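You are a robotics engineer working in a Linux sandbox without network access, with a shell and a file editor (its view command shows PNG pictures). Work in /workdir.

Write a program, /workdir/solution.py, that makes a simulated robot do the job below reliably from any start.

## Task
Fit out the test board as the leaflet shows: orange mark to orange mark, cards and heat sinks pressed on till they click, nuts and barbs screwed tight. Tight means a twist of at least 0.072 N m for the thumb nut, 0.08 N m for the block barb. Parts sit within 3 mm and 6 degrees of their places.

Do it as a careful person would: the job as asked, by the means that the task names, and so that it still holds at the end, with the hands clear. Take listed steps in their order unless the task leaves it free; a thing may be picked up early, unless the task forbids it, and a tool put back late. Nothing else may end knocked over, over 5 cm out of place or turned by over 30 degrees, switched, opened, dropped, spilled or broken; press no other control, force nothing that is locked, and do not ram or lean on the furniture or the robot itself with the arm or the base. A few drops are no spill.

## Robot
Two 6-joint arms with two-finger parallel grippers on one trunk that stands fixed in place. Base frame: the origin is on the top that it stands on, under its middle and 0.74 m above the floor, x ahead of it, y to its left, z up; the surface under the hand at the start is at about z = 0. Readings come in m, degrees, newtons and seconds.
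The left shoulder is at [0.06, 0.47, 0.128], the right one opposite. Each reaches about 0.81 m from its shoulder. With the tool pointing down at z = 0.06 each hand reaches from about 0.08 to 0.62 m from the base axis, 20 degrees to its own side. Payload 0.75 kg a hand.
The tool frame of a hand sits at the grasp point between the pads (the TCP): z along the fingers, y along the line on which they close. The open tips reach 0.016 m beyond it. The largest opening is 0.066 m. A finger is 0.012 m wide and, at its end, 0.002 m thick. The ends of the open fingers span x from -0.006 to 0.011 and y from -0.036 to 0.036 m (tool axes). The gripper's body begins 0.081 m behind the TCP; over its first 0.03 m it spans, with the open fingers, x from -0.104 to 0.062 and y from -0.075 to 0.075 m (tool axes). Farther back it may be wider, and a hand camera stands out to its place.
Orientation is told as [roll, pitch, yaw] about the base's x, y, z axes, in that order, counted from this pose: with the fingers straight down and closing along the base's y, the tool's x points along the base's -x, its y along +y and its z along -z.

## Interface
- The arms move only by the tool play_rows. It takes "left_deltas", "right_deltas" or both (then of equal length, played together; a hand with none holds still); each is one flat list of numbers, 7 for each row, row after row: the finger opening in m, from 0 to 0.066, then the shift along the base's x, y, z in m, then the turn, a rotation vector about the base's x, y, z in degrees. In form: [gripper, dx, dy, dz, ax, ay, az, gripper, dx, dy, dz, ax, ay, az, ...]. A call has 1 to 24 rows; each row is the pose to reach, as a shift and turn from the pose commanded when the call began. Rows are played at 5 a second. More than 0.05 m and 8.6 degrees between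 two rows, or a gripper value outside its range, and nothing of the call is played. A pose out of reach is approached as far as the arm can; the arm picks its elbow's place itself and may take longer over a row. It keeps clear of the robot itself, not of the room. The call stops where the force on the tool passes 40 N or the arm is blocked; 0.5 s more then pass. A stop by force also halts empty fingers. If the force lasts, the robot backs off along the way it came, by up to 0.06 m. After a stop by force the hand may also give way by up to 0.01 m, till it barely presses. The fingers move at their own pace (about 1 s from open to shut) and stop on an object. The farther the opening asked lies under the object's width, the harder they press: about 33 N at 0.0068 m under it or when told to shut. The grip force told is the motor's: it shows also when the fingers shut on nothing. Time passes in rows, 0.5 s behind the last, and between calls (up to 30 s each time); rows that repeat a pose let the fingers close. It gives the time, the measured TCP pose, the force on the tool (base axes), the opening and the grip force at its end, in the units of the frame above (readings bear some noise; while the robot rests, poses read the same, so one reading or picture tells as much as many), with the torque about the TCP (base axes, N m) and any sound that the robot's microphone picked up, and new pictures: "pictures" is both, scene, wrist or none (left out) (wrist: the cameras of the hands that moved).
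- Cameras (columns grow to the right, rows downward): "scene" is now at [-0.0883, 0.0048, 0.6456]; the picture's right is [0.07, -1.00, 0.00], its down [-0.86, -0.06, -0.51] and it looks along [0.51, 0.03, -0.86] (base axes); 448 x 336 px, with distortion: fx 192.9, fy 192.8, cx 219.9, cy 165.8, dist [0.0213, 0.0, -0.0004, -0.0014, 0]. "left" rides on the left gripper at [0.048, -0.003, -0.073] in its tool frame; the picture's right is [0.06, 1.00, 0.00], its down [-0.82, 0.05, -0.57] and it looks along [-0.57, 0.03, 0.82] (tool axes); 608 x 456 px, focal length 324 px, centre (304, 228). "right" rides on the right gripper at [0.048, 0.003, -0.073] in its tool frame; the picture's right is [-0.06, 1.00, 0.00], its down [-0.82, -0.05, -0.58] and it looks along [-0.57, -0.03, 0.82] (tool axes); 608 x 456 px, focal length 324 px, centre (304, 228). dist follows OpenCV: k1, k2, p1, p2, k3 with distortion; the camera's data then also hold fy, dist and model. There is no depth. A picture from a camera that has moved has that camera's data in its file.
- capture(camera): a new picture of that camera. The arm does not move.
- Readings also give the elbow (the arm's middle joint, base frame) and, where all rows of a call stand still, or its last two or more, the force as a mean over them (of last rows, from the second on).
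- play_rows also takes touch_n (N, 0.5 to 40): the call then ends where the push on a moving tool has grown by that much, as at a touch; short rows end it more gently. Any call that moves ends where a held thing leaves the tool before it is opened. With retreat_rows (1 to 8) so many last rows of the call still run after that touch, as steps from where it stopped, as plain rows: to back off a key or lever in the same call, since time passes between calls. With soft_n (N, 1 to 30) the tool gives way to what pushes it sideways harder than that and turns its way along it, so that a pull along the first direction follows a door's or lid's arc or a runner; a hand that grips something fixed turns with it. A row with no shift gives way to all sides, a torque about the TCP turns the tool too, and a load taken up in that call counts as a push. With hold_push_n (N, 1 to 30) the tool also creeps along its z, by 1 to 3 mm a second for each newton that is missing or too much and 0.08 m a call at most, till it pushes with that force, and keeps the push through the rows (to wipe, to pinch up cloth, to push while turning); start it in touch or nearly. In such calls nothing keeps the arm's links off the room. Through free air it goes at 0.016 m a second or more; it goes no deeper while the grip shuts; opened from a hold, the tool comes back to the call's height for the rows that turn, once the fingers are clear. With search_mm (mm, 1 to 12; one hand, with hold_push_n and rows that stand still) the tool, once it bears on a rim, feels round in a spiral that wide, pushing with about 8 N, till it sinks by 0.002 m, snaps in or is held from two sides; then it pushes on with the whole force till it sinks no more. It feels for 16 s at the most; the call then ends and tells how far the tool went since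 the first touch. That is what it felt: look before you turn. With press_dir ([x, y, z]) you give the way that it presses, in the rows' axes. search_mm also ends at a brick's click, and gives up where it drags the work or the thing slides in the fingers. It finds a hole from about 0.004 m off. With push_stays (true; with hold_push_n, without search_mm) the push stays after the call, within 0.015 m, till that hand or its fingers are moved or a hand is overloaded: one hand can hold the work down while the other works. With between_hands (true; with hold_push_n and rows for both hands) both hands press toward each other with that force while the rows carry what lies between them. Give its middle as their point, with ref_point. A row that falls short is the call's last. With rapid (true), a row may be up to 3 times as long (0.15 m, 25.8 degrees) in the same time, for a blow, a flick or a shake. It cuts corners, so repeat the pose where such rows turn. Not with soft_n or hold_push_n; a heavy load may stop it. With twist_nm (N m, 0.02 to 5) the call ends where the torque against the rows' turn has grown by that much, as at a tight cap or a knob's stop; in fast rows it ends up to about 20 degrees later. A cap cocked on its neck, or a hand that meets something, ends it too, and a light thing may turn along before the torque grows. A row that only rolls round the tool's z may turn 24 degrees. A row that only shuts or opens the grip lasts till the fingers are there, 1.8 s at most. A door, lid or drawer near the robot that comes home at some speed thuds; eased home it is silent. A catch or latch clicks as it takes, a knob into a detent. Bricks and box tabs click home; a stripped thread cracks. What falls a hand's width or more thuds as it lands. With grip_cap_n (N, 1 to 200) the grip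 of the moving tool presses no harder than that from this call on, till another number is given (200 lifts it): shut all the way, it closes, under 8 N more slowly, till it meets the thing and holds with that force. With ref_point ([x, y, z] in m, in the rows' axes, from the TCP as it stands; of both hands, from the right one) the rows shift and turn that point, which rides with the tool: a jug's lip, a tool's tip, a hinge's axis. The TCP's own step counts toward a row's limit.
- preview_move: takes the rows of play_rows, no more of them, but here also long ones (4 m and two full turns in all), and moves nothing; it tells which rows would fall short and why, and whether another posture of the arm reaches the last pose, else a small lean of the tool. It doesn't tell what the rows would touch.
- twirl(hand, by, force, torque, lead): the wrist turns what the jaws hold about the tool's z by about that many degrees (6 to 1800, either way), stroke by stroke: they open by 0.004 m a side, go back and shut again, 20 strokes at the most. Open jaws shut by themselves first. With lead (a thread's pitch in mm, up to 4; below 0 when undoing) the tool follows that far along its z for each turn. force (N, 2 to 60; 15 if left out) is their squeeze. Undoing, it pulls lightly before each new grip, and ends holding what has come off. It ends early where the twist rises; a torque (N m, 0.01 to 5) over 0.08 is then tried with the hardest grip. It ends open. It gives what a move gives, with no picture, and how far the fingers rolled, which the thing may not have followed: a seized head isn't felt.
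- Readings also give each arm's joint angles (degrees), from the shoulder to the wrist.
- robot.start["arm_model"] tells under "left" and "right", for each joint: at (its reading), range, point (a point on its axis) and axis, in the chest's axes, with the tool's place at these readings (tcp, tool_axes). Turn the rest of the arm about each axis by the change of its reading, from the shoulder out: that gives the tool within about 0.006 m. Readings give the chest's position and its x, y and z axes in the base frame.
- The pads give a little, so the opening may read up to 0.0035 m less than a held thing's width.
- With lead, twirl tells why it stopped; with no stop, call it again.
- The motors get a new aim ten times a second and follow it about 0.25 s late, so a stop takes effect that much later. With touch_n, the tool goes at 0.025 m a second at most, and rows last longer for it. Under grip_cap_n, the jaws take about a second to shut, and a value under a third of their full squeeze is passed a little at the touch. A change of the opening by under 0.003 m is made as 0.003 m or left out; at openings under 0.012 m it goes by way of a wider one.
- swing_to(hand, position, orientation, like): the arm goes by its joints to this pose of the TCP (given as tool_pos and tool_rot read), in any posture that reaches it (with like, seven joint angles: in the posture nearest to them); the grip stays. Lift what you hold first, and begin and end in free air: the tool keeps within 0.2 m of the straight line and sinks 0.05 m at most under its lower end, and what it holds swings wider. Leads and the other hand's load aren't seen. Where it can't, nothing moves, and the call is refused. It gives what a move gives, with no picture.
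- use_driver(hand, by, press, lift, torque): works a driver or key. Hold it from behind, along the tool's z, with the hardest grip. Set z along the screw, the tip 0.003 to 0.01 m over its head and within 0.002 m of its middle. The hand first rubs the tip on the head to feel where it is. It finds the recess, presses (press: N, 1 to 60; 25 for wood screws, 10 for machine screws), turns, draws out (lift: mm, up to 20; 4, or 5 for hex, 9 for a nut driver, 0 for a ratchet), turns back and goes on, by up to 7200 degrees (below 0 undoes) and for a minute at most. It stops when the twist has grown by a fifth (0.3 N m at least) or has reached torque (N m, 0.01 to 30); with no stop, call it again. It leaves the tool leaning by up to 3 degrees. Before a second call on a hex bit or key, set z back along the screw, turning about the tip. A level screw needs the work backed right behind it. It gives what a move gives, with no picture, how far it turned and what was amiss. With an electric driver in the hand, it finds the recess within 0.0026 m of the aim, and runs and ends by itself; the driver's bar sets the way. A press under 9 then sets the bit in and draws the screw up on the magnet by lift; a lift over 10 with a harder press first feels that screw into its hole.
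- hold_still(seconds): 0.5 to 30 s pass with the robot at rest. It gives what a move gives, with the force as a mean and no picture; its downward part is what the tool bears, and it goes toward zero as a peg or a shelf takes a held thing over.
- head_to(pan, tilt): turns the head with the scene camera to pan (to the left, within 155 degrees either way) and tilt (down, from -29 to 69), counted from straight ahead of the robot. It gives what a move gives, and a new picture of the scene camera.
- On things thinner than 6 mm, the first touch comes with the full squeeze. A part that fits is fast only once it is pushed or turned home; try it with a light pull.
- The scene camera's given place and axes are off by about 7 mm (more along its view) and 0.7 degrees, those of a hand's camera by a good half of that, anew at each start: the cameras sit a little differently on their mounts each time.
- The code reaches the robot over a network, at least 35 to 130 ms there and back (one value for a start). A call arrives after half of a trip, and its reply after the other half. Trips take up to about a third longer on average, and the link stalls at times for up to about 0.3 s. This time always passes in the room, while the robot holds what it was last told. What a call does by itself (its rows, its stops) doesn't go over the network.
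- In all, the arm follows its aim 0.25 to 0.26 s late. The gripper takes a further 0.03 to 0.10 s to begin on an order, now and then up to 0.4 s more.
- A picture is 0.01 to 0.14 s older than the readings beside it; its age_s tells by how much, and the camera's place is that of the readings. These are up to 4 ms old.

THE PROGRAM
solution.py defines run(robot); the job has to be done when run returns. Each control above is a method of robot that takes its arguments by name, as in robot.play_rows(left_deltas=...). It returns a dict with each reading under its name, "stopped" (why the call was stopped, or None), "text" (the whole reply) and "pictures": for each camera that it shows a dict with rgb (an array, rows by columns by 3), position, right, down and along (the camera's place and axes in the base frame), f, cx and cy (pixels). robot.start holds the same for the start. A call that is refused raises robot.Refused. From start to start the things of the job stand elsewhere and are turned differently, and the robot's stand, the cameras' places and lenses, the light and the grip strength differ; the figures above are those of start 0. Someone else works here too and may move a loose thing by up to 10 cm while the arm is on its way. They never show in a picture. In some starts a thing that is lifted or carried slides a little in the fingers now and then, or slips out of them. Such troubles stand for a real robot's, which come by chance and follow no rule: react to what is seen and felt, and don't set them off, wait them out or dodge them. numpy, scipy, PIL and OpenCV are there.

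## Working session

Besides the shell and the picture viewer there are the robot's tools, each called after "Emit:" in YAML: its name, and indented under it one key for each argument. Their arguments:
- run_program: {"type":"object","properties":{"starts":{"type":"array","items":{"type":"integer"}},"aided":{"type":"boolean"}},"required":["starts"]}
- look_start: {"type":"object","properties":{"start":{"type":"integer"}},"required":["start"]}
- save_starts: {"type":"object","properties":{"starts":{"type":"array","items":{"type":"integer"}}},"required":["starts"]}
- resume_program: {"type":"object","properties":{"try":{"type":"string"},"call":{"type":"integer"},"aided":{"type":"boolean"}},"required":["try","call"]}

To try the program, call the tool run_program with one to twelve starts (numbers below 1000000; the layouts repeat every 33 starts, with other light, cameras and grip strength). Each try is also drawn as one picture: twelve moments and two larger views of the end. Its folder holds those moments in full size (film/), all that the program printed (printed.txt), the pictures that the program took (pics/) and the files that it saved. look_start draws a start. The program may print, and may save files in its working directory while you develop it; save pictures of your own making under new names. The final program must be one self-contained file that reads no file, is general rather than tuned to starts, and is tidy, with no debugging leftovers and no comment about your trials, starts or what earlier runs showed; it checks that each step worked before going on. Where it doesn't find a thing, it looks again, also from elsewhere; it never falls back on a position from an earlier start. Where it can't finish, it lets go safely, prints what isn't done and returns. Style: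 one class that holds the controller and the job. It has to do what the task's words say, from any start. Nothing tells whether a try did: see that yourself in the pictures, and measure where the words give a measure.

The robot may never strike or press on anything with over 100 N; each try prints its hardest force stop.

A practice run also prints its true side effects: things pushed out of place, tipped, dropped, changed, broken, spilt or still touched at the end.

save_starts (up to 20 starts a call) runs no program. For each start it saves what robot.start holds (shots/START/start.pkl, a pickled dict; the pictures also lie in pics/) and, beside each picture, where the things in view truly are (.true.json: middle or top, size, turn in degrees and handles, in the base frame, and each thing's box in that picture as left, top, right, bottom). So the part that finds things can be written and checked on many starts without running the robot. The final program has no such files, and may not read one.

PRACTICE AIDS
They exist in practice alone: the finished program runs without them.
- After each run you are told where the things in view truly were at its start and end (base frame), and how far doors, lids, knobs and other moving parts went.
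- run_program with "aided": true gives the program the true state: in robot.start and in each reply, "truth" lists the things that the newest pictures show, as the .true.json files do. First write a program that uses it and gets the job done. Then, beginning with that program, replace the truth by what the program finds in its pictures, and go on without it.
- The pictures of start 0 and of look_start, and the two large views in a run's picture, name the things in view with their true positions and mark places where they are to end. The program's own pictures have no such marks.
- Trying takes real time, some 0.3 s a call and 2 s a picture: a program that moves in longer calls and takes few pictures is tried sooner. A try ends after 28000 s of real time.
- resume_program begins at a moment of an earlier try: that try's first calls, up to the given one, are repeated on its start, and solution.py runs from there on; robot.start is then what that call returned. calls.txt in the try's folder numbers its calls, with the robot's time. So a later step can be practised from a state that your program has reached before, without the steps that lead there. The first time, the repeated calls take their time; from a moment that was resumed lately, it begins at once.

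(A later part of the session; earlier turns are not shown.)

```bash
cd /workdir; ls; ls dev | head -80; wc -l src/*.py; cat solution.py
```

```text
dev
pics
runs
shots
solution.py
src
src_bak1
src_bak2
src_bak3
start0
v
__pycache__
b1.py
bmap1.py
bmap2.py
bmap3.py
bmap4.py
bmap5.py
build.py
cal1.py
cal2.py
d1.py
d2.py
d3.py
d4.py
d5.py
d6.py
d7.py
e1.py
e10.py
e11.py
e12.py
e13.py
e14.py
e15.py
e2.py
e3.py
e4.py
e5.py
e6.py
e7.py
e8.py
e9.py
ed.py
ex.py
final.py
fit_block_barb.pkl
fit_graphics_card.pkl
fit_long_heat_sink.pkl
fit_mounting_spring.pkl
fit_narrow_heat_sink.pkl
fit_processor.pkl
fit_square_heat_sink.pkl
fit_thumb_nut.pkl
fit_water_block.pkl
g1.py
g2.py
g3.py
g4.py
g5.py
g6.py
hit.py
job.py
kin.py
lag1.py
lag10.py
lag11.py
lag2.py
lag3.py
lag4.py
lag5.py
lag6.py
lag7.py
lag8.py
lag9.py
lay.py
lg.sh
lib0.py
m1.py
m10.py
m11.py
m12.py
m13.py
m14.py
m15.py
m2.py
m3.py
m4.py
m5.py
m6.py
m7.py
   242 src/10_geometry.py
   110 src/15_solids.py
    33 src/20_pads.py
   145 src/22_room.py
   207 src/24_parts.py
   112 src/30_camera.py
    95 src/35_fit.py
   251 src/40_search.py
   434 src/60_robot.py
   200 src/70_find.py
   144 src/75_plan.py
   201 src/80_handle.py
   303 src/85_fit.py
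  2477 total
import sys; sys.path.insert(0,'/workdir/dev')
from x_base import *
def run(robot):
    Logged.patience=450; Logged.limit=2800
    Logged(robot).job()
```

```bash
cd /workdir; cat src/70_find.py
```

```text
    # -------------------------------------------------------------------------- finding the parts

    def find_leaflet(self, views):
        def score(poses, fine):
            return likeness(LEAFLET, poses, views, fine)[0]

        seeds = grid(np.arange(300, 345, 5), np.arange(-80, 105, 5), np.radians([-4, -2, 0, 2, 4]))
        poses = frame(seeds * (1, 1, 0)) @ about(Z, seeds[:, 2])
        poses, values = climb(score, poses[np.argsort(-score(poses, 0))[:8]], (3, 3, 0, 0, 0, DEG), self.random)
        if values[0] > 0.2:
            self.leaflet = poses[0]

    def ground(self, ignored=None):
        """The height map of what a part can lie on."""
        heights = np.zeros(MAP_SHAPE, np.int16)
        for model, T in self.furniture() + self.resting(ignored):
            heap(heights, model, T)
        return heights

    def candidates(self, kind, views, poses, count, known=(), sharp=False):
        """The best fits to the pictures that grow out of the poses and the known ones, best first."""
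        def score(poses, fine):
            edges, tints = likeness(kind.model, poses, views, fine or sharp)
            return edges + 0.5 * tints + 0.25 * at_home(kind, poses)

        poses = poses[poses[:, 2, 3] < 70]
        poses = np.vstack([distinct(kind, poses, score(poses, 0), count), np.reshape(known, (-1, 4, 4))])
        if not len(poses):
            return []
        sway = min(8 / kind.radius, 0.25)
        poses = climb(score, poses, (2.5, 2.5, 1.5, sway / 2, sway / 2, sway), self.random, 4)[0]
        poses = np.vstack([poses[:count], poses[0] @ kind.twins])
        poses, values = climb(score, poses, (1.5, 1.5, 1.5, sway / 2, sway / 2, sway / 2), self.random, 5)
        poses = right_way_up(kind, poses)
        return [Record(kind=kind, pose=pose, score=value, seat=None, failures=0) for pose, value in zip(poses, values)]

    def missing(self, kind):
        return max(len(kind.seats) - sum(part.kind is kind for part in self.parts), 0)

    def loose_parts(self):
        return [part for part in self.parts if part.seat is None]

    def unexplained(self, views, bare_board=True, ignored=None):
        """Copies of the views with all that is known masked. bare_board: nothing loose is expected on the board."""
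        fixtures, others = self.furniture()[:2], self.furniture()[2:]
        bodies = self.resting(ignored) + [(PCB, UPRIGHT)] * bare_board
        return [masked(masked(view, others, rim=8), bodies, fixtures) for view in views]

    def is_new(self, part, blanks):
        """Whether a candidate is neither a known part nor one of the blanks, which have proved to be none."""
        taken = [T[:3, 3] for _, T in self.resting()] + [place for kind, place in blanks if kind is part.kind]
        return not (touching(carry(part.pose, part.kind.outline), -1.5, self.resting()).any()
                    or (length(np.reshape(taken, (-1, 3)) - part.pose[:3, 3]) < 11).any())

    def identify(self, views, region, bare_board):
        """Adds the missing parts that the pictures show in the region. Gives the candidates that need a closer look."""
        ground, views, doubtful = self.ground(), self.unexplained(views, bare_board), []
        for kind in filter(self.missing, LARGE_KINDS):
            poses = dropped(kind, poses_on_edges(kind, views, region), ground, True)
            for part in self.candidates(kind, views, poses, 8 + len(kind.homes), kind.homes):
                if part.score > 0.4 and self.missing(kind) and self.is_new(part, self.blanks):
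                    if part.score < 0.68:
                        doubtful.append(part)
                        break
                    self.parts.append(part)
                    views = [masked(view, [(kind.model, part.pose)]) for view in views]
        if doubtful or not any(map(self.missing, SMALL_KINDS)):
            return doubtful
        views, found = [masked(view, [(RACK, UPRIGHT)] * bare_board) for view in views], []
        for place, strength in list(zip(*knots_in(views, region)))[:10 + 2 * sum(map(self.missing, SMALL_KINDS))]:
            near = [view for view in views if unhidden(view, np.r_[place, 10][None], ())[0]]
            rivals = [part for kind in SMALL_KINDS for part in self.candidates(
                kind, near, dropped(kind, poses_around(kind, place, 0.75 * kind.radius), ground), 3)[:1]]
            if len(rivals) > 1:
                second, best = sorted(rivals, key=lambda part: part.score)[-2:]
                sure = best.score > max(0.68, second.score + 0.06) and strength > 0.68
                found.append((best.score + strength + 0.3 * bool(self.missing(best.kind)), sure, best))
        for _, sure, part in sorted(found, key=lambda entry: -entry[0]):
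            if self.is_new(part, self.blanks):
                (self.parts if sure and self.missing(part.kind) else doubtful).append(part)
        return doubtful[:2 * sum(map(self.missing, SMALL_KINDS))]

    def look_closely(self, part, arms, near=None):
        """Two pictures of a part from near by and from different sides, by the first of the arms that gets them."""
        spot, views, heights = part.pose[:3, 3], [], self.heights(part)[0]
        for arm in arms:
            q = self.camera_at(arm, spot, 0.6, np.array([125, 175]) + part.kind.radius, 900, 150)
            q = q[within_range(arm, q, 2 * DEG) & self.is_free(arm, q, 3, 66, alone=True)]
            rays = (true_tool(arm, q) @ mount_frame(arm))[:, :3, 3] - spot
            line = spot + rays * np.linspace(0.08, 0.9, 30)[:, None, None]
            costs = (np.abs(q - (arm.q if near is None else near)).max(1) + 2 * (1 - unit(rays)[:, 2]) + length(rays) / 100
                     + 0.5 * np.minimum((line[..., 2] < height_at(heights, line)).sum(0), 6))
            for _ in range(min(len(q), 5)):
                best = np.argmin(costs)
                views += filter(None, [self.visit(arm, q[best])])
                if len(views) > 1:
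                    return views
                costs += 8 * np.maximum(0.6 - length(unit(rays) - unit(rays[best])), 0)
        return views

    def nearest_arms(self, place):
        return sorted(self.free_arms(), key=lambda arm: length(arm.shoulder[:2, 3] - place[:2]))

    def sights_of(self, part, views):
        """The part in each picture, with all that may hide it."""
        bodies = [(model, T) for model, T in self.resting(part)
                  if length(T[:3, 3] - part.pose[:3, 3]) < 60 + part.kind.radius + length(model.corners).max()]
        return [(part.kind.model, view, view.blockers + bodies + self.furniture()[:2]) for view in views]

    def best_fit(self, part, kind, views, rest):
        """The exact pose at which a part of that kind, near the part's noted place, best suits close pictures."""
        place, ground = part.pose[:2, 3], self.ground(part)
        sights, fits = [(kind.model, *sight[1:]) for sight in self.sights_of(part, views)], []
        flat, loose = doubt_of((2, 2, 0.5), (0.15, 0.15, 8)), doubt_of(2, 200 / kind.radius)

        def attempt(start, doubt, reaches=(6, 3, 2, 2)):
            seen, _, share = fit_edges(sights, start, doubt, reaches=reaches)
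            edges, tints = likeness(kind.model, seen[None], rest, 1)
            pose, home = dropped(kind, seen[None], ground)[0], at_home(kind, seen[None])[0]
            adrift = abs(np.clip(pose[2, 3] - seen[2, 3], -6, 20)) * (not home)
            value = share + 0.5 * edges[0] + 0.25 * (tints[0] + home) + 0.04 * (doubt is flat) - 0.03 * max(adrift - 2, 0)
            fits.append(Record(kind=kind, seen=seen, pose=pose if doubt is flat and adrift < 2 else seen, share=share,
                               doubt=doubt, value=value))

        def both_ways(pose):
            free, straight = levelled(kind, pose)
            attempt(dropped(kind, straight[None], ground)[0], flat)
            under = height_at(ground, carry(free, grid(*np.linspace(-1.1, 1.1, 25) * kind.half[:, None])))
            if np.ptp(under) > 2 and not at_home(kind, free[None])[0]:
                attempt(free, loose)

        def best():
            return max(fits, key=lambda fit: fit.value, default=Record(value=0, share=0))

        poses = poses_on_edges(kind, rest, place + [[-24], [24]], 6000) if kind.folds else poses_around(kind, place, 18)
        homes = kind.homes[length(kind.homes[:, :2, 3] - place) < 15]
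        poses = dropped(kind, poses, ground, kind.folds > 0)
        found = self.candidates(kind, rest, poses, 8, [part.pose, *homes], not kind.folds)
        for option in found:
            if option.score > found[0].score - 0.15:
                both_ways(option.pose)
        if not kind.folds:
            edges, tints = likeness(kind.model, poses, rest, 2)
            for pose in distinct(kind, poses, edges + 0.25 * tints, 8, 8):
                both_ways(pose)
        for steps in ((2.5, 5, 9), (1.5, 2.7, 4)) * bool(fits):
            start = best()
            for way in start.seen[:3, np.argsort(np.abs(start.seen[2, :3]))[:2]].T:
                for step in (*steps, *np.negative(steps)):
                    attempt(frame(step * way) @ start.seen, start.doubt, (3, 2, 2))
        return best()

    def locate(self, part, views):
        """Notes a part's exact pose, and for a small one its kind, from close pictures. Tells whether it is there."""
        rest = self.unexplained(views, False, part)
        fits = [self.best_fit(part, kind, views, rest) for kind in rivals_of(part.kind)]
        best = max(fits, key=lambda fit: fit.value)
        part.fits = fits  # dev
        if best.share < 0.17 or best.value < 0.7 + 0.15 * at_home(best.kind, best.seen[None])[0]:
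            return False
        part.pose, part.seen = right_way_up(best.kind, np.array([best.pose, best.seen]))
        part.kind, part.share = best.kind, best.share
        return True

    def examine(self, part, arms, near=None):
        """Takes new pictures of a part and locates it in them. Tells whether it is still there."""
        return self.locate(part, self.look_closely(part, arms, near))

    def take_stock(self, views, region, bare_board):
        """Looks over the region, and closer where in doubt, till no part is missing or no candidate is left."""
        for attempt in range(6):
            self.furnish(75 if self.missing(LARGE_KINDS[0]) else 32)
            if attempt == 0:
                self.survey(views, region, 2)
            if self.leaflet is None:
                self.find_leaflet(views)
            doubtful = self.identify(views, region, bare_board)
            self.furnish(75 if self.missing(LARGE_KINDS[0]) else 32)
            for part in doubtful:
                place, rivals = part.pose[:3, 3], rivals_of(part.kind)
                if any(map(self.missing, rivals)) and self.is_new(part, self.blanks):
                    real = self.examine(part, self.nearest_arms(place)) and self.is_new(part, [])
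                    self.note('doubtful', part, real)
                    self.parts += [part] * real
                    self.blanks += [(kind, place) for kind in rivals if not real]
            if not (doubtful and any(map(self.missing, KINDS))):
                break
        self.furnish()

    def search(self, kind):
        """Looks for a missing part: around the place where one was last missed, then all over the table."""
        around = np.clip(self.missed_at[:2] + [[-135], [135]], *TABLE)
        for attempt, (region, bare_board) in enumerate(((around, False), (TABLE, True), (TABLE, False))):
            self.blanks *= attempt < 2
            for arm in self.arms:
                self.park(arm)
            self.take_stock([], region, bare_board)
            if not self.missing(kind):
                return
```

```bash
cd /workdir; cat src/75_plan.py src/80_handle.py
```

```text
    # -------------------------------------------------------------------------- choosing grasps

    def reach_costs(self, arm, tools, widths, part, rise):
        """What it costs to have the hand at each of the tool frames around the part; infinite where it can't.

        The hand must also get to stand back from there, and to rise by that much."""
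        shape, tools = tools.shape[:-2], tools.reshape(-1, 4, 4)
        widths, q = np.broadcast_to(widths, shape).ravel(), joints_for(arm, tools)
        rows = np.flatnonzero(within_range(arm, q, 2 * DEG) & (carry(tools, PALM.corners)[..., 2].min(1) > 5))
        for away in (backed(tools, STAND_OFF), raised(tools, rise)):
            rows = rows[within_range(arm, joints_for(arm, away[rows]), 1.5 * DEG)] if len(rows) else rows
        costs = np.full(len(q), np.inf)
        for width in np.unique(widths[rows]):
            own = rows[widths[rows] == width]
            for play, cost in ((PLAY[0], 0.6), (PLAY[1], 0.0)):
                own = own[self.is_free(arm, q[own], 0, min(width + play, 66), part, alone=True)]
                costs[own] = cost
        slack = np.abs(q[:, None] - JOINT_RANGE[arm.name]).min(1) / np.radians([15, 15, 25, 20, 15, 40])
        return (costs + 0.4 * (np.maximum(1 - slack, 0) ** 2).sum(1)).reshape(shape)

    def grasp_costs(self, part, poses, rise):
        """The costs of all grasps at each of the part's poses (arms x poses x grasps)."""
        kind = part.kind
        return kind.cost + np.array([self.reach_costs(arm, poses[:, None] @ kind.tool, kind.width, part, rise)
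                                     for arm in self.arms])

    def free_seats(self, kind):
        taken = [part.seat for part in self.parts if part.kind is kind]
        return [seat for seat in range(len(kind.seats)) if seat not in taken]

    def table_places(self, part, rests):
        """Poses in which the part can be put down on the bare table, half of them within reach of both arms."""
        kind, heights = part.kind, self.heights(part)[0]
        count = np.clip(15000 // len(kind.grasps), 80, 400)
        room = cv2.distanceTransform(np.uint8(heights <= heights.min()), cv2.DIST_L2, 3)
        spots = np.c_[self.random.uniform(*TABLE, (20000, 2)), np.zeros(20000)]
        spots = spots[room.take(cell_of(spots)) > kind.radius + 12]
        shared = np.max([length(spots - arm.shoulder[:3, 3]) for arm in self.arms], 0)
        spots = np.vstack([self.random.choice(spots[np.argsort(shared)[:960]], count), spots[length(spots) < 420][:count]])
        rests = rests[self.random.choice(len(rests), len(spots)) * (self.random.random(len(spots)) < 0.4)]
        rests = rests @ spins_of(kind)[self.random.integers(kind.folds or 1, size=len(spots))]
        return on_table(kind, frame(spots) @ about(Z, self.random.uniform(0, 2 * np.pi, len(spots))) @ rests)

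    def meeting_places(self, count):
        """Poses in the air between the arms at which one can hand a part to the other."""
        spots = carry(self.base, self.random.uniform((190, -70, 170), (400, 70, 330), (count, 3)))
        return frame(spots, Rotation.from_quat(self.random.normal(size=(count, 4))).as_matrix())

    def hands_agree(self, kind, first, width):
        """Which of a kind's grasps leave room for another hand that holds the part with the first."""
        bodies = hand_bodies(first, width + PLAY[1])
        points = np.array([hand_points(width + PLAY[1])[0] for width in kind.width])
        places = carry(kind.tool, points)
        return ~touching(places, 6 + 6 * (points[..., 2] < -40), bodies).any(1)

    def plan(self, part, thorough, aside=False):
        """What it costs to get the part fitted from each grasp of each arm, and from each stop on the way.

        thorough: with stops at all. aside: the part is to be put down on the table in any case."""
        kind = part.kind
        seats = (kind.seats[self.free_seats(kind), None] @ spins_of(kind)[:kind.folds or 1]).reshape(-1, 4, 4)
        final = np.where(kind.fits, self.grasp_costs(part, seats, kind.entry + 25).min(1), np.inf)
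        plan = Record(held=final, table=np.zeros((0, 4, 4)), air=np.zeros((0, 4, 4)))
        if not (thorough or aside):
            return plan
        plan.table = self.table_places(part, kind.rests)
        at_rest = self.grasp_costs(part, plan.table, LIFT)
        if kind.radius > 50:
            plan.air = self.meeting_places(900)
            in_air = self.grasp_costs(part, plan.air, 0)
            clash = np.where([self.hands_agree(kind, *grasp) for grasp in zip(kind.tool, kind.width)], 0, np.inf)
        for _ in range(3):
            plan.from_table = STOP_COST + (at_rest + plan.held[:, None]).min((0, 2))
            held = (at_rest + plan.from_table[:, None]).min(1)
            if len(plan.air):
                plan.from_air = STOP_COST + in_air + plan.held[:, None]
                onward = np.array([(plan.from_air[::-1] + row).min(2) for row in clash]).transpose(1, 2, 0)
                held = np.minimum(held, (in_air + onward).min(1))
            plan.held = np.minimum(final, held)
        if aside:
            plan.from_table, plan.air = np.minimum(plan.from_table, 20), plan.air[:0]
            plan.held = (at_rest + plan.from_table[:, None]).min(1)
        return plan

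    def choose_grasp(self, part, plan):
        """The best of the listed grasps of a resting part: its cost, the arm and the grasp."""
        costs = self.grasp_costs(part, part.pose[None], LIFT)[:, 0] + plan.held
        costs += self.random.uniform(0, 0.02 + 0.5 * part.failures, costs.shape)
        side, number = np.unravel_index(np.argmin(costs), costs.shape)
        return costs[side, number], self.arms[side], part.kind.grasps[number]

    def table_stops(self, arm, part, grip, width, plan):
        """The cost and the pose at which the hand best lets go of the part at one of the plan's places on the table.

        Where the hand would get too low, it sets the part down tilted or drops it a little."""
        righting = unit(np.cross((plan.table @ invert(grip))[:, :3, 2], -Z))
        best = np.inf, None
        for degrees, height, cost in ((0, 0, 0), (7, 0, 1.5), (0, 3, 2), (12, 2, 4), (20, 3, 9)):
            if cost + plan.from_table.min() < best[0]:
                poses = nudged(plan.table, np.c_[0 * righting, degrees * DEG * righting])
                poses = raised(on_table(part.kind, poses), height)
                costs = cost + np.minimum(plan.from_table, 20) + self.reach_costs(arm, poses @ invert(grip), width, part, LIFT)
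                best = min(best, (costs.min(), poses[np.argmin(costs)]), key=lambda stop: stop[0])
        return best

    def air_stops(self, arm, part, grip, width, plan):
        """What it costs to pass the part on, at each of the plan's places in the air and to each grasp."""
        if not len(plan.air):
            return np.full((1, 1), np.inf)
        costs = self.reach_costs(arm, plan.air @ invert(grip), width, part, 0)[:, None] + plan.from_air[int(arm is self.arms[0])]
        return np.where(self.hands_agree(part.kind, invert(grip), width), costs, np.inf)

    def improvise(self, part, plan):
        """Grasps for a part that the listed ones don't get at, each with its cost and its arm."""
        kind, found = part.kind, []
        numbers, tools, starts, skews = stray_grasps(kind, self.random, 60000)
        steep = np.flatnonzero(((part.pose @ starts)[:, 2, 2] < -0.3) & (skews < 27 * DEG))
        for arm in self.arms:
            rows = steep[within_range(arm, joints_for(arm, part.pose @ starts[steep]), 2 * DEG)][:3000]
            for rim in (-2.5, 2):
                ends = between_fingers(kind, tools[rows], rim)
                rows = rows[(np.abs(ends * [[-1], [1]] - kind.width[numbers[rows]] / 2) < 0.8).all(0)]
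            low, high = between_fingers(kind, starts[rows], 2)
            centred, spans = starts[rows] @ frame(np.outer(low + high, Y) / 2), 2 * np.ceil((high - low) / 2)
            costs = 4 + skews[rows] / (10 * DEG) + length(carry(invert(tools[rows]), kind.bulk[None])[:, 0, ::2] - (3, 10)) / 15
            costs += 2 * self.reach_costs(arm, part.pose @ centred, spans, part, LIFT) + np.where(spans > 61, np.inf, 0)
            for k in np.argsort(costs)[:min(np.isfinite(costs).sum(), 5)]:
                grasp = Record(tool=tools[rows[k]], start=centred[k], width=kind.width[numbers[rows[k]]], span=spans[k], fits=False)
                if not touching(carry(grasp.start, hand_points(grasp.span + 2)[0]), 0, [(kind.model, UPRIGHT)]).any():
                    hold = arm, part, invert(grasp.tool), grasp.width, plan
                    found.append((costs[k] + min(self.table_stops(*hold)[0], self.air_stops(*hold).min(), 25), arm, grasp))
        return found

    def best_grasp(self, part, aside):
        """The cost, the arm and the grasp by which a resting part is best taken, and the plan for what follows."""
        for thorough in (False, True):
            plan = self.plan(part, thorough, aside)
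            best = self.choose_grasp(part, plan)
            if best[0] < STOP_COST or aside:
                break
        if len(plan.table) and best[0] > plan.from_table.min() + 6:
            best = min([best, *self.improvise(part, plan)], key=lambda option: option[0])
        return *best, plan

    # -------------------------------------------------------------------------- taking and putting down

    def opening_at(self, arm, tool, width, part):
        """How far the fingers can open around a part, with the tool there."""
        wide = min(width + PLAY[1], 66)
        roomy = self.is_free(arm, joints_for(arm, tool)[None], 0, wide, part, alone=True)[0]
        return wide if roomy else min(width + PLAY[0], 66)

    def holds(self, arm):
        return arm.load is not None and -4 < arm.width - arm.grasp.width < 2.5

    def holder(self, part):
        return next((arm for arm in self.arms if arm.load is part), None)

    def held_pose(self, arm):
        return self.tool(arm) @ arm.grip

    def shut(self, arm, squeeze):
        self.set_fingers(arm, 0, grip_cap_n=squeeze)
        self.play(arm, [arm.q], touches=True)

    def take(self, arm, part, grasp):
        """Takes a part from where it rests, or from the other hand."""
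        kind, tool, giver = part.kind, part.pose @ grasp.start, self.other(arm)
        opening = self.opening_at(arm, tool, grasp.span, part)
        self.set_fingers(arm, opening, grip_cap_n=200)
        self.travel(arm, joints_for(arm, backed(tool, STAND_OFF)), rest=2)
        view = self.look(arm)
        doubt = doubt_along(view.pose[:3, 3] - part.seen[:3, 3], 0.25, 1, 30 / kind.radius)
        seen, _, share = fit_edges(self.sights_of(part, [view]), part.seen, doubt)
        self.note('stand-off', part, gap(seen, part.seen), share)
        if share < 0.5 * part.share:
            raise Setback(f'the {kind.name} is not where it was')
        tool = frame((seen[:3, 3] - part.seen[:3, 3]) * (1, 1, giver.load is part)) @ tool
        self.slide(arm, backed(tool, 0.8 * STAND_OFF), backed(tool, 4), speed=12, rest=2)
        self.slide(arm, tool, speed=4, rest=2)
        self.note('arrived', part, gap(tool, self.tool(arm)))
        if length(gap(tool, self.tool(arm))[:3]) > 5:
            raise Setback(f'the fingers do not get around the {kind.name}')
        self.settle(arm, tool, frame(TIP * Z), np.r_[1.1, 1.1, min(kind.half[2] / 5, 1), [2 * DEG] * 3], 6)
        miss = gap(invert(self.tool(arm)) @ tool, UPRIGHT) * (1, 0, 1, 0, 1, 0)
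        self.note('settled', part, gap(tool, self.tool(arm)))
        self.shut(arm, kind.squeeze)
        arm.load, arm.grasp, arm.grip, arm.share = part, grasp, nudged(UPRIGHT, miss) @ invert(grasp.tool), 0
        self.note('closed', part, arm.width - grasp.width, arm.squeeze)
        if not self.holds(arm):
            arm.load = None
            self.set_fingers(arm, opening)
            raise Setback(f'the fingers missed the {kind.name}')
        if giver.load is part:
            self.let_go(giver)
        else:
            self.slide(arm, raised(self.tool(arm), LIFT), speed=8, rest=2)
        self.check_grip(arm)

    def call_witness(self, arm):
        """Has the other hand's camera look at the part that the arm holds from the side. Gives that arm if it got there."""
        other, kind, pose, now = self.other(arm), arm.load.kind, self.held_pose(arm), arm.q
        if other.load is not None or not kind.folds:
            return None
        q = self.camera_at(other, pose[:3, 3], 1.6, np.array([130, 210]) + 0.7 * kind.radius, 2000, 130)
        for arm.q in joints_for(arm, np.array([raised(self.tool(arm), height) for height in (-35, 0, 25)])):
            q = q[within_range(other, q, 2 * DEG) & self.is_free(other, q, 4, 66)]
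        arm.q, eyes = now, (true_tool(other, q) @ mount_frame(other))[:, :3, 3]
        hidden = sum(hidden_by(model, (invert(T) @ pose)[:3, 3], carry(invert(T), eyes)) for model, T in self.bodies(arm)[2:])
        rays, side = eyes - pose[:3, 3], pose[:3, np.argmin(kind.half)] if len(kind.homes) else self.tool(arm)[:3, 1]
        costs = hidden + length(rays) / 400 + 0.1 * np.abs(q - other.q).max(1) - np.abs(unit(rays) @ side)
        return next((other for goal in q[np.argsort(costs)[:4]] if self.reaches(other, goal)), None)

    def check_grip(self, arm, witness=None):
        """Finds where the part lies in the hand, from the hand's own picture and that of a witness."""
        own, beside = self.look(arm), witness and self.look(witness)
        if not self.holds(arm):
            raise Setback(f'the {arm.load.kind.name} has slipped out')
        grip, share = self.grip_in(arm, own, beside)
        self.note('grip', arm.load, gap(grip, arm.grip), share, gap(grip, invert(arm.grasp.tool)), bool(beside))
        arm.grip, arm.share = grip, share

    def grip_in(self, arm, own, beside):
        """The held part's frame in the tool's, and how well the pictures bear it out. It may have slid or swung."""
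        kind, width, back = arm.load.kind, arm.grasp.width, invert(own.tool)
        views = [Record(rgb=view.rgb, f=view.f, centre=view.centre, pose=back @ view.pose,
                        blockers=[(model, back @ T) for model, T in view.blockers + self.furniture()[:1]])
                 for view in (own, beside) if view]
        views[0].blockers[:2] = hand_bodies(UPRIGHT, width)[:2]

        def score(poses, fine):
            edges, tints = likeness(kind.model, poses, views, fine)
            return edges + 0.5 * tints

        def fitted(start, doubt):
            grip, _, share = fit_edges([(kind.model, view, view.blockers) for view in views], start, doubt)
            return Record(grip=grip, share=share, value=share + score(grip[None], 1)[0])

        down, roll = -back[:3, 2] * (1, 0, 1), 18 * bool(beside and not arm.grasp.fits)
        ray = views[0].pose[:3, 3] - arm.grip[:3, 3]
        loose = doubt_of(1.5, 3) if beside else doubt_along(ray, 0.1 if arm.share else 0.25, 0.7, (1, 2, 1))
        best = fitted(arm.grip, loose)
        if arm.share and not beside and length(gap(best.grip, arm.grip)[:3]) > 0.7:
            best = fitted(arm.grip, doubt_along(down, 2, 0.2, (1, 2, 1)))
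        if beside or not len(kind.homes):
            spread = np.r_[np.array([1, 0.3, 1]) * (2.5 if beside else 0.7), np.radians([1 + roll, 9, 1 + roll / 4])]
            draws, pads = self.random.normal(size=(4000 + 2000 * roll, 7)), frame((PAD_MIDDLE, 0, TIP - 5))
            steps = draws[:, :6] * spread + (1.5 + 3 * draws[:, 6:]) * np.r_[down, 0, 0, 0]
            poses = nudged(pads, steps) @ invert(pads) @ arm.grip
            poses = climb(score, poses[np.argsort(-score(poses, 0))[:10]], 0.3 * spread, self.random)[0]
            moved = max((fitted(pose, loose) for pose in poses[:5]), key=lambda fit: fit.value)
            self.note('  other', None, gap(moved.grip, best.grip), moved.value, best.value, moved.share, best.share)
            if moved.value > best.value + 0.04 and (beside or moved.share > 1.15 * best.share + 0.04):
                best = moved
        return best.grip, best.share

    def let_go(self, arm):
        """Opens the fingers and draws the hand back."""
        self.relax(arm)
        part, tool = arm.load, self.tool(arm)
        opening = self.opening_at(arm, tool, arm.grasp.width, part)
        part.pose, arm.load = self.held_pose(arm), None
        self.set_fingers(arm, opening)
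        self.relax(arm)
        self.slide(arm, backed(tool, STAND_OFF), speed=10, rest=2)

    def put_down(self, arm, pose):
        part = arm.load
        self.travel(arm, joints_for(arm, raised(pose, LIFT) @ invert(arm.grip)), rest=2)
        self.check_grip(arm)
        tool = pose @ invert(arm.grip)
        self.slide(arm, raised(tool, 15), raised(tool, 4), speed=12, rest=2)
        self.slide(arm, raised(tool, -2.5), speed=3, rest=2, touches=True)
        self.note('put', part, gap(self.held_pose(arm), pose))
        self.let_go(arm)
        part.pose = pose

    def can_pass(self, arm, pose, grasp):
        """Whether the other hand can take the held part at that pose with that grasp, and this one draw back then."""
        part, taker, now, clear = arm.load, self.other(arm), arm.q, True
        given, taken = pose @ invert(arm.grip), pose @ grasp.tool
        for arm.q in joints_for(arm, np.array([backed(given, STAND_OFF), given])):
            clear &= self.is_free(taker, joints_for(taker, np.array([taken, backed(taken, STAND_OFF)])), 0,
                                  grasp.width + PLAY[1], part).all()
        arm.q = now
        return clear

    def hand_over(self, arm, places, costs):
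        """Takes the part to the best meeting place (costs: places x the other hand's grasps) that suits both hands.

        The other hand takes it over there, unless it has shifted too far on the way."""
        part = arm.load
        for place, number in np.transpose(np.unravel_index(np.argsort(costs, None)[:200], costs.shape)):
            grasp = part.kind.grasps[number]
            if np.isfinite(costs[place, number]) and self.can_pass(arm, places[place], grasp):
                self.travel(arm, joints_for(arm, places[place] @ invert(arm.grip)), rest=2)
                self.check_grip(arm, self.call_witness(arm))
                part.pose = part.seen = self.held_pose(arm)
                part.share = 0.4
                if self.can_pass(arm, part.pose, grasp):
                    self.take(self.other(arm), part, grasp)
                return
        raise Setback(f'the hands cannot pass the {part.kind.name}')

    def move_on(self, arm, plan, direct):
        """Takes the held part to its seat if direct and if the grip allows that, else to the best stop on the way."""
        part, kind, width = arm.load, arm.load.kind, arm.grasp.width
        seats, to_tool = self.free_seats(kind), invert(arm.grip)
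        poses = kind.seats[seats, None] @ spins_of(kind)
        costs = self.reach_costs(arm, raised(poses, 1) @ to_tool, width, part, kind.entry + 25)
        if kind.way == 'screw':
            costs += np.abs(joints_for(arm, poses @ to_tool)[..., 5] + 0.9 * STROKE)
        if direct and arm.grasp.fits and np.isfinite(costs).any():
            seat, spin = np.unravel_index(np.argmin(costs), costs.shape)
            return self.fit(arm, seats[seat], poses[seat, spin])
        plan = plan if len(plan.table) else self.plan(part, True)
        cost, pose = self.table_stops(arm, part, arm.grip, width, plan)
        in_air = self.air_stops(arm, part, arm.grip, width, plan)
        if in_air.min() < cost:
            return self.hand_over(arm, plan.air, in_air)
        if pose is None:
            places = self.table_places(part, frame(axes=(DOWN @ arm.grip)[None, :3, :3]))
            pose = self.table_stops(arm, part, arm.grip, width, Record(table=places, from_table=np.zeros(len(places))))[1]
        if pose is None:
            raise Setback(f'there is no place for the {kind.name}')
        return self.put_down(arm, pose)

    def pick_up(self, part, aside):
        """Takes a resting part in the way that gets it fitted best. Gives the plan for that, or None if there is no way."""
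        kind, place = part.kind, part.pose[:3, 3]
        cost, arm, grasp, plan = self.best_grasp(part, aside)
        near = joints_for(arm, part.pose @ grasp.start) if np.isfinite(cost) else None
        if not self.examine(part, self.nearest_arms(place) if near is None else [arm, self.other(arm)], near):
            self.note('not found', part)
            self.parts, self.missed_at = [other for other in self.parts if other is not part], place
            raise Setback(f'the {kind.name} is not where it was')
        if part.kind is not kind:
            raise Setback(f'that is a {part.kind.name}, not a {kind.name}')
        cost, arm, grasp, plan = self.best_grasp(part, aside)
        self.note('examined', part, part.share, gap(part.seen, part.pose), cost, arm.name)
        if not np.isfinite(cost):
            return None
        self.take(arm, part, grasp)
        return plan
```

```bash
cd /workdir; cat src/85_fit.py
```

```text
    # -------------------------------------------------------------------------- fitting

    def height_over(self, arm, pose):
        return gap(self.held_pose(arm), pose)[2]

    def dip(self, arm, pose):
        """Brings the held part down on its first touch over the pose, the last of the way by the shoulder alone."""
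        kind = arm.load.kind
        touch = joints_for(arm, nudged(raised(pose, kind.entry) @ invert(arm.grip), -arm.stray))
        down = -np.eye(6)[1] / jacobian(touch)[2, 1]
        leeway = np.r_[0.7, 0.7, 2, 1.2 * DEG, 1.2 * DEG, 0.6 / kind.radius if kind.folds else 10 * DEG]
        self.settle(arm, nudged(true_tool(arm, touch - 3 * down), arm.stray), arm.grip @ frame(kind.foot), leeway, 4)
        self.note('aimed', arm.load, gap(self.held_pose(arm), pose))
        depth = self.height_over(arm, pose) - kind.entry + 5
        self.bear(arm, arm.q + np.outer([0.3, 0.6, 0.85, 1, 1], depth * down))
        self.note('dipped', arm.load, gap(self.held_pose(arm), pose), arm.force)

    def bear(self, arm, rows):
        if not self.play(arm, rows, touches=True):
            raise Setback(self.halt)

    def feel(self, arm, pose, sunk):
        """Leads the held part's foot along a widening spiral by the wrist, bearing down lightly, till it has sunk."""
        kind, t = arm.load.kind, np.linspace(0, 1, 49)[1:]
        foot = (invert(shoulder_frame(arm)) @ self.held_pose(arm) @ frame(kind.foot))[:3, 3]
        slopes, rows = jacobian(arm.q + joint_errors(arm, arm.q), foot), np.tile(arm.q, (len(t), 1))
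        spiral = (0.5 + 3 * t)[:, None] * np.c_[np.cos(12 * np.pi * t), np.sin(12 * np.pi * t), 0 * t]
        rows[:, 3:] += spiral @ np.linalg.inv(slopes[[0, 1, 5], 3:]).T
        rows[:, 1] -= 4 / slopes[2, 1]
        for stretch in np.split(rows, 4)[:kind.rounds]:
            if self.height_over(arm, pose) > sunk:
                self.bear(arm, stretch)
                self.note('  spiral', None, gap(self.held_pose(arm), pose), arm.force)

    def insert(self, arm, pose):
        """Lowers the held part onto its studs or into its slot or socket, till it is lodged there."""
        part, kind = arm.load, arm.load.kind
        witness = self.call_witness(arm) if len(kind.homes) or part.failures else None
        depth = kind.entry - kind.lodged
        sunk = kind.lodged + max(0.3 * depth - 0.7, depth - 3.2, 1.1)
        self.check_grip(arm, witness)
        for attempt in range(6):
            if not self.is_free(arm, joints_for(arm, raised(pose, 2) @ invert(arm.grip))[None], ignored=part, alone=True)[0]:
                raise Setback(f'the {kind.name} has shifted in the fingers')
            self.slide(arm, raised(pose, kind.entry + 7) @ invert(arm.grip), speed=6, rest=2)
            self.check_grip(arm, witness)
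            self.dip(arm, frame(np.r_[self.random.normal(0, 0.25 * attempt, 2), 0]) @ pose)
            self.feel(arm, pose, sunk)
            height = self.height_over(arm, pose)
            if kind.lodged + 1 < height < sunk:
                self.slide(arm, frame(-np.r_[gap(self.held_pose(arm), pose)[:2] / 2, height - kind.lodged + 3]) @ self.tool(arm),
                           speed=3, rest=2, touches=True)
                self.note('lowered', arm.load, gap(self.held_pose(arm), pose), arm.force)
            if kind.folds and kind.entry > 4:
                self.check_grip(arm, witness)
            height = max(self.height_over(arm, pose), proud_of(kind, self.held_pose(arm), pose) - 0.025 * kind.radius)
            self.note('lodged', arm.load, height)
            if height < min(sunk + 0.5 * attempt, kind.lodged + np.clip(0.55 * depth, 1.5, 4)) + 3.5 * (not depth):
                return
            self.slide(arm, raised(self.tool(arm), kind.entry + 9 - self.height_over(arm, pose)), speed=4, rest=2)
            witness = witness or self.call_witness(arm)
            self.check_grip(arm, witness)
        raise Setback(f'the {kind.name} does not go in')

    def bearing(self, arm, force):
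        """The joints' aims at which the tool bears down on what it touches with about that force."""
        return arm.q - force * jacobian(arm.q)[2] / STIFFNESS

    def press(self, arm, limit):
        """Bears down harder and harder, till a click is heard or the force has reached the limit. Tells whether it clicked."""
        lowest = self.tool(arm)[2, 3] - 11
        for force in np.arange(8, 70, 4):
            if self.clicked or arm.force[2] > limit or self.halt or self.tool(arm)[2, 3] < lowest:
                break
            self.play(arm, [self.bearing(arm, force)] * 2, touches=True)
            self.note('press', None, force, arm.force, self.tool(arm)[2, 3] - lowest - 11, self.clicked)
        self.relax(arm)
        return self.clicked

    def press_on_top(self, arm, part, axes):
        """Presses a lodged part home with the shut fingertips, with the tool's axes as given. Tells whether it clicked."""
        spot = carry(part.pose, np.array([np.r_[part.kind.foot[:2] / 2, part.kind.half[2]]]))[0]
        tool = frame(spot, axes) @ frame((-PAD_MIDDLE, 0, -TIP))
        self.clicked = False
        self.set_fingers(arm, 0)
        self.travel(arm, joints_for(arm, raised(tool, 25)))
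        self.slide(arm, raised(tool, 6), speed=8, rest=2)
        self.look(arm)
        self.settle(arm, raised(tool, 5), frame(TIP * Z), np.r_[0.7, 0.7, 2, [3 * DEG] * 3])
        self.slide(arm, raised(tool, -3), speed=3, rest=2, touches=True)
        self.press(arm, 34)
        self.slide(arm, raised(self.tool(arm), STAND_OFF), speed=10, rest=2)
        return self.clicked

    def roll(self, arm, goal, pace, push=0, **options):
        """Turns the last joint to the goal at that pace (degrees a row). Tells whether it got there."""
        rows = np.tile(self.bearing(arm, push), (int(abs(goal - arm.q[5]) / (pace * DEG)) + 1, 1))
        rows[:, 5] = np.linspace(arm.q[5], goal, len(rows) + 1)[1:]
        return self.play(arm, rows, touches=push > 0, **options)

    def regrip(self, arm, pose, squeeze):
        """Opens the fingers, rolls the hand back and shuts it again on a round part that stands at the pose.

        Tells whether it has got hold of it."""
        def centre(leeway):
            tool = facing(-Z, self.tool(arm)[:3, 1], (pose @ arm.grasp.tool)[:3, 3])
            self.note('regrip', arm.load, gap(self.tool(arm), tool))
            with contextlib.suppress(Setback):
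                self.settle(arm, tool, frame(10 * Z), leeway * np.r_[1.3, 1.3, 1.6, 2 * DEG, 2 * DEG, 10 * DEG])

        self.play(arm, [arm.q], arm.grasp.width + 8)
        centre(1.5)
        self.roll(arm, -STROKE, 22)
        centre(1)
        self.shut(arm, squeeze)
        return self.holds(arm)

    def screw(self, arm, pose, height):
        """Screws the part down from that height, lightly and stroke by stroke, then firmly and slowly.

        Tells whether it is tight."""
        kind, lowest = arm.load.kind, height - 1.5 * arm.load.kind.pitch
        self.shut(arm, 12)
        while height > -3.5 * kind.pitch and self.holds(arm):
            start = arm.q[5]
            free = self.roll(arm, STROKE, 22, 3 * (height > lowest), twist_nm=0.06)
            height -= kind.pitch * max(arm.q[5] - start, 1) / (2 * np.pi)
            self.note('stroke', arm.load, free, (arm.q[5] - start) / DEG, height, arm.torque, arm.force, arm.width, self.height_over(arm, pose))
            if not free and self.regrip(arm, raised(pose, max(height, 0)), 200):
                start = arm.q[5]  # dev
                free = self.roll(arm, arm.q[5] + 70 * DEG, 3, twist_nm=1.6 * kind.torque)
                self.note('tighten', arm.load, free, (arm.q[5] - start) / DEG, arm.torque, arm.force, arm.width)
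                if not free and 'torque grew' in self.halt and self.holds(arm):
                    return True
            self.regrip(arm, raised(pose, max(height, 0)), 12)
        return False

    def screw_on(self, arm, part, grasp, pose, height):
        """Takes hold of a part that stands at that height over its seat, and screws it further. Tells whether it is tight."""
        tool = raised(pose, height) @ grasp.tool
        self.set_fingers(arm, grasp.width + 8)
        self.travel(arm, joints_for(arm, backed(tool, STAND_OFF)), rest=2)
        self.look(arm)
        self.slide(arm, backed(tool, 0.8 * STAND_OFF), backed(tool, 4), tool, speed=8, rest=2)
        arm.load, arm.grasp, arm.grip = part, grasp, invert(grasp.tool)
        tight = self.regrip(arm, raised(pose, height), 12) and self.screw(arm, pose, height)
        self.let_go(arm)
        return tight

    def height_seen(self, part, pose, arms):
        """How far new pictures show the part standing over the pose; None if they don't show it there."""
        kind, sights = part.kind, self.sights_of(part, self.look_closely(part, arms))
        fits = [fit_edges(sights, raised(pose, height), doubt_of((1, 1, 2), 3 if kind.folds else 1))
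                for height in np.arange(0, min(kind.entry, 7) + 1, 2)]
        seen, _, share = max(fits, key=lambda fit: fit[2])
        part.pose = seen if share > 0.2 else part.pose
        self.note('verified', part, gap(seen, pose), share, 'proud', proud_of(kind, seen, pose))
        return proud_of(kind, seen, pose) if share > 0.2 and length(gap(seen, pose)[:2]) < 2.5 else None

    def fit(self, arm, seat, pose):
        """Fits the held part at that seat, and notes it as seated once the sound, the twist and the pictures agree."""
        part, kind, grasp, arms = arm.load, arm.load.kind, arm.grasp, [arm, self.other(arm)]
        self.travel(arm, joints_for(arm, raised(pose, kind.entry + 25) @ invert(arm.grip)), rest=2)
        self.clicked = False
        self.insert(arm, pose)
        axes = self.tool(arm)[:3, :3]
        fast = self.press(arm, 22) if kind.way == 'press' else kind.way == 'screw' and self.screw(arm, pose, kind.lodged)
        self.let_go(arm)
        for tries_left in range(3, -1, -1):
            part.pose = raised(pose, 0 if fast else kind.lodged)
            height = self.height_seen(part, pose, arms)
            height = self.height_seen(part, pose, arms) if height is None else height
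            if fast:
                home = height is None or height < FLUSH[kind.way] or not tries_left
            elif kind.way == 'lay':
                home = height is not None and height < min(0.6 * kind.entry, FLUSH['lay'])
            else:
                home = kind.way == 'press' and not tries_left and height is not None and height < kind.lodged / 2
            if home:
                part.seat = seat
                return
            if height is None or kind.way == 'lay' or not tries_left:
                break
            if kind.way == 'press':
                fast |= self.press_on_top(arm, part, axes)
            else:
                fast = self.screw_on(arm, part, grasp, pose, max(height, 0))
        raise Setback(f'the {kind.name} is not home')

    # -------------------------------------------------------------------------- the order of work

    def start_up(self):
        """Finds the board, the arms' errors, the leaflet and the parts."""
        self.find_board()
        views = []
        for arm in self.nearest_arms(np.zeros(2)):
            self.furnish(75, 30)
            views += self.calibrate(arm)
        views = [self.place_view(view) for view in views]
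        self.find_leaflet(views)
        self.take_stock(views, TABLE, True)

    def advance(self, part, aside=False):
        """Takes a part to its seat, or to a stop on the table. Tells whether there was a way to take it.

        A part that has twice failed to go in from one grip is gripped anew first."""
        anew = self.holder(part) is not None and part.failures % 2 == 0
        plan = self.plan(part, anew, aside) if self.holder(part) else self.pick_up(part, aside)
        for step in range(5 if plan else 0):
            if self.holder(part):
                self.move_on(self.holder(part), plan, not (aside or anew and step == 0))
        return plan is not None

    def on_board(self, part):
        points = carry(part.pose, part.kind.outline)
        return touching(points * (1, 1, 0) + 10 * Z, -2, [(PCB, UPRIGHT)]).any()

    def next_part(self, kind):
        """The part to deal with next: one in hand, one in trouble, one that lies on the board, or the handiest."""
        def rank(part):
            ease = self.choose_grasp(part, self.plan(part, False))[0] if part.kind is kind else 0
            return not self.holder(part), part.failures % 4 == 0, not self.on_board(part), ease

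        return min((part for part in self.loose_parts()
                    if part.kind is kind or self.holder(part) or self.on_board(part) and part.failures < 3),
                   key=rank, default=None)

    def make_room(self, part):
        """Sets the nearest loose neighbour of a part aside."""
        own = cKDTree(carry(part.pose, part.kind.outline))
        gaps = [(own.query(carry(other.pose, other.kind.outline))[0].min(), other)
                for other in self.loose_parts() if other is not part]
        for distance, other in sorted(gaps, key=lambda entry: entry[0]):
            if distance < 70 and self.advance(other, True):
                return
        raise Setback(f'no grasp gets the {part.kind.name} fitted')

    def recover(self, arm):
        """After a setback: notes a part that has been lost, and gets the hand clear of what is around it."""
        self.relax(arm)
        if arm.load is not None and not self.holds(arm):
            part, pose, arm.load = arm.load, self.held_pose(arm), None
            part.pose = dropped(part.kind, pose[None], self.ground(part))[0]
        if not self.is_free(arm, arm.q[None], 2, alone=True)[0]:
            tool = self.tool(arm)
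            goal = backed(tool, STAND_OFF) if arm.load is None else raised(tool, 30)
            self.follow(arm, self.straight_way(arm, tool, goal), 8, rest=2)

    def goes_through(self, step, *arguments):
        """Does a step, and recovers if that ends in a setback. Tells whether it ended without one."""
        try:
            step(*arguments)
            return True
        except Setback as setback:
            print(f'Setback: {setback}.')
        for arm in self.arms:
            with contextlib.suppress(Setback):
                self.recover(arm)
        return False

    def deal_with(self, part, kind):
        """Takes a part of that kind onward and any other out of the way, or makes room for doing so."""
        if not self.advance(part, part.kind is not kind):
            self.make_room(part)

    def add(self, kind):
        """Fits one more part of that kind."""
        wanted = len(self.free_seats(kind)) - 1
        for _ in range(16):
            if self.missing(kind) and len(self.free_arms()) == 2:
                self.goes_through(self.search, kind)
            part = self.next_part(kind)
            if part is None:
                raise Setback(f'a {kind.name} is not to be found')
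            part.failures += not self.goes_through(self.deal_with, part, kind)
            if len(self.free_seats(kind)) == wanted:
                return
        raise Setback(f'the {kind.name} does not get fitted')

    def stand_down(self):
        """Puts down what the hands still hold, and takes them clear of the board."""
        for arm in self.arms * 3:
            if arm.load is not None:
                self.goes_through(self.advance, arm.load, True)
        for arm in self.arms:
            self.goes_through(self.park, arm)

    def run(self):
        try:
            self.start_up()
            for kind in KINDS:
                while self.free_seats(kind):
                    self.add(kind)
        except Setback as setback:
            left = ', '.join(f'{len(self.free_seats(kind))} x {kind.name}' for kind in KINDS if self.free_seats(kind))
            print(f'Stopped: {setback}. Not done: {left}.')
        if self.fixed is not None:
            self.stand_down()


def run(robot):
    Job(robot).run()
```

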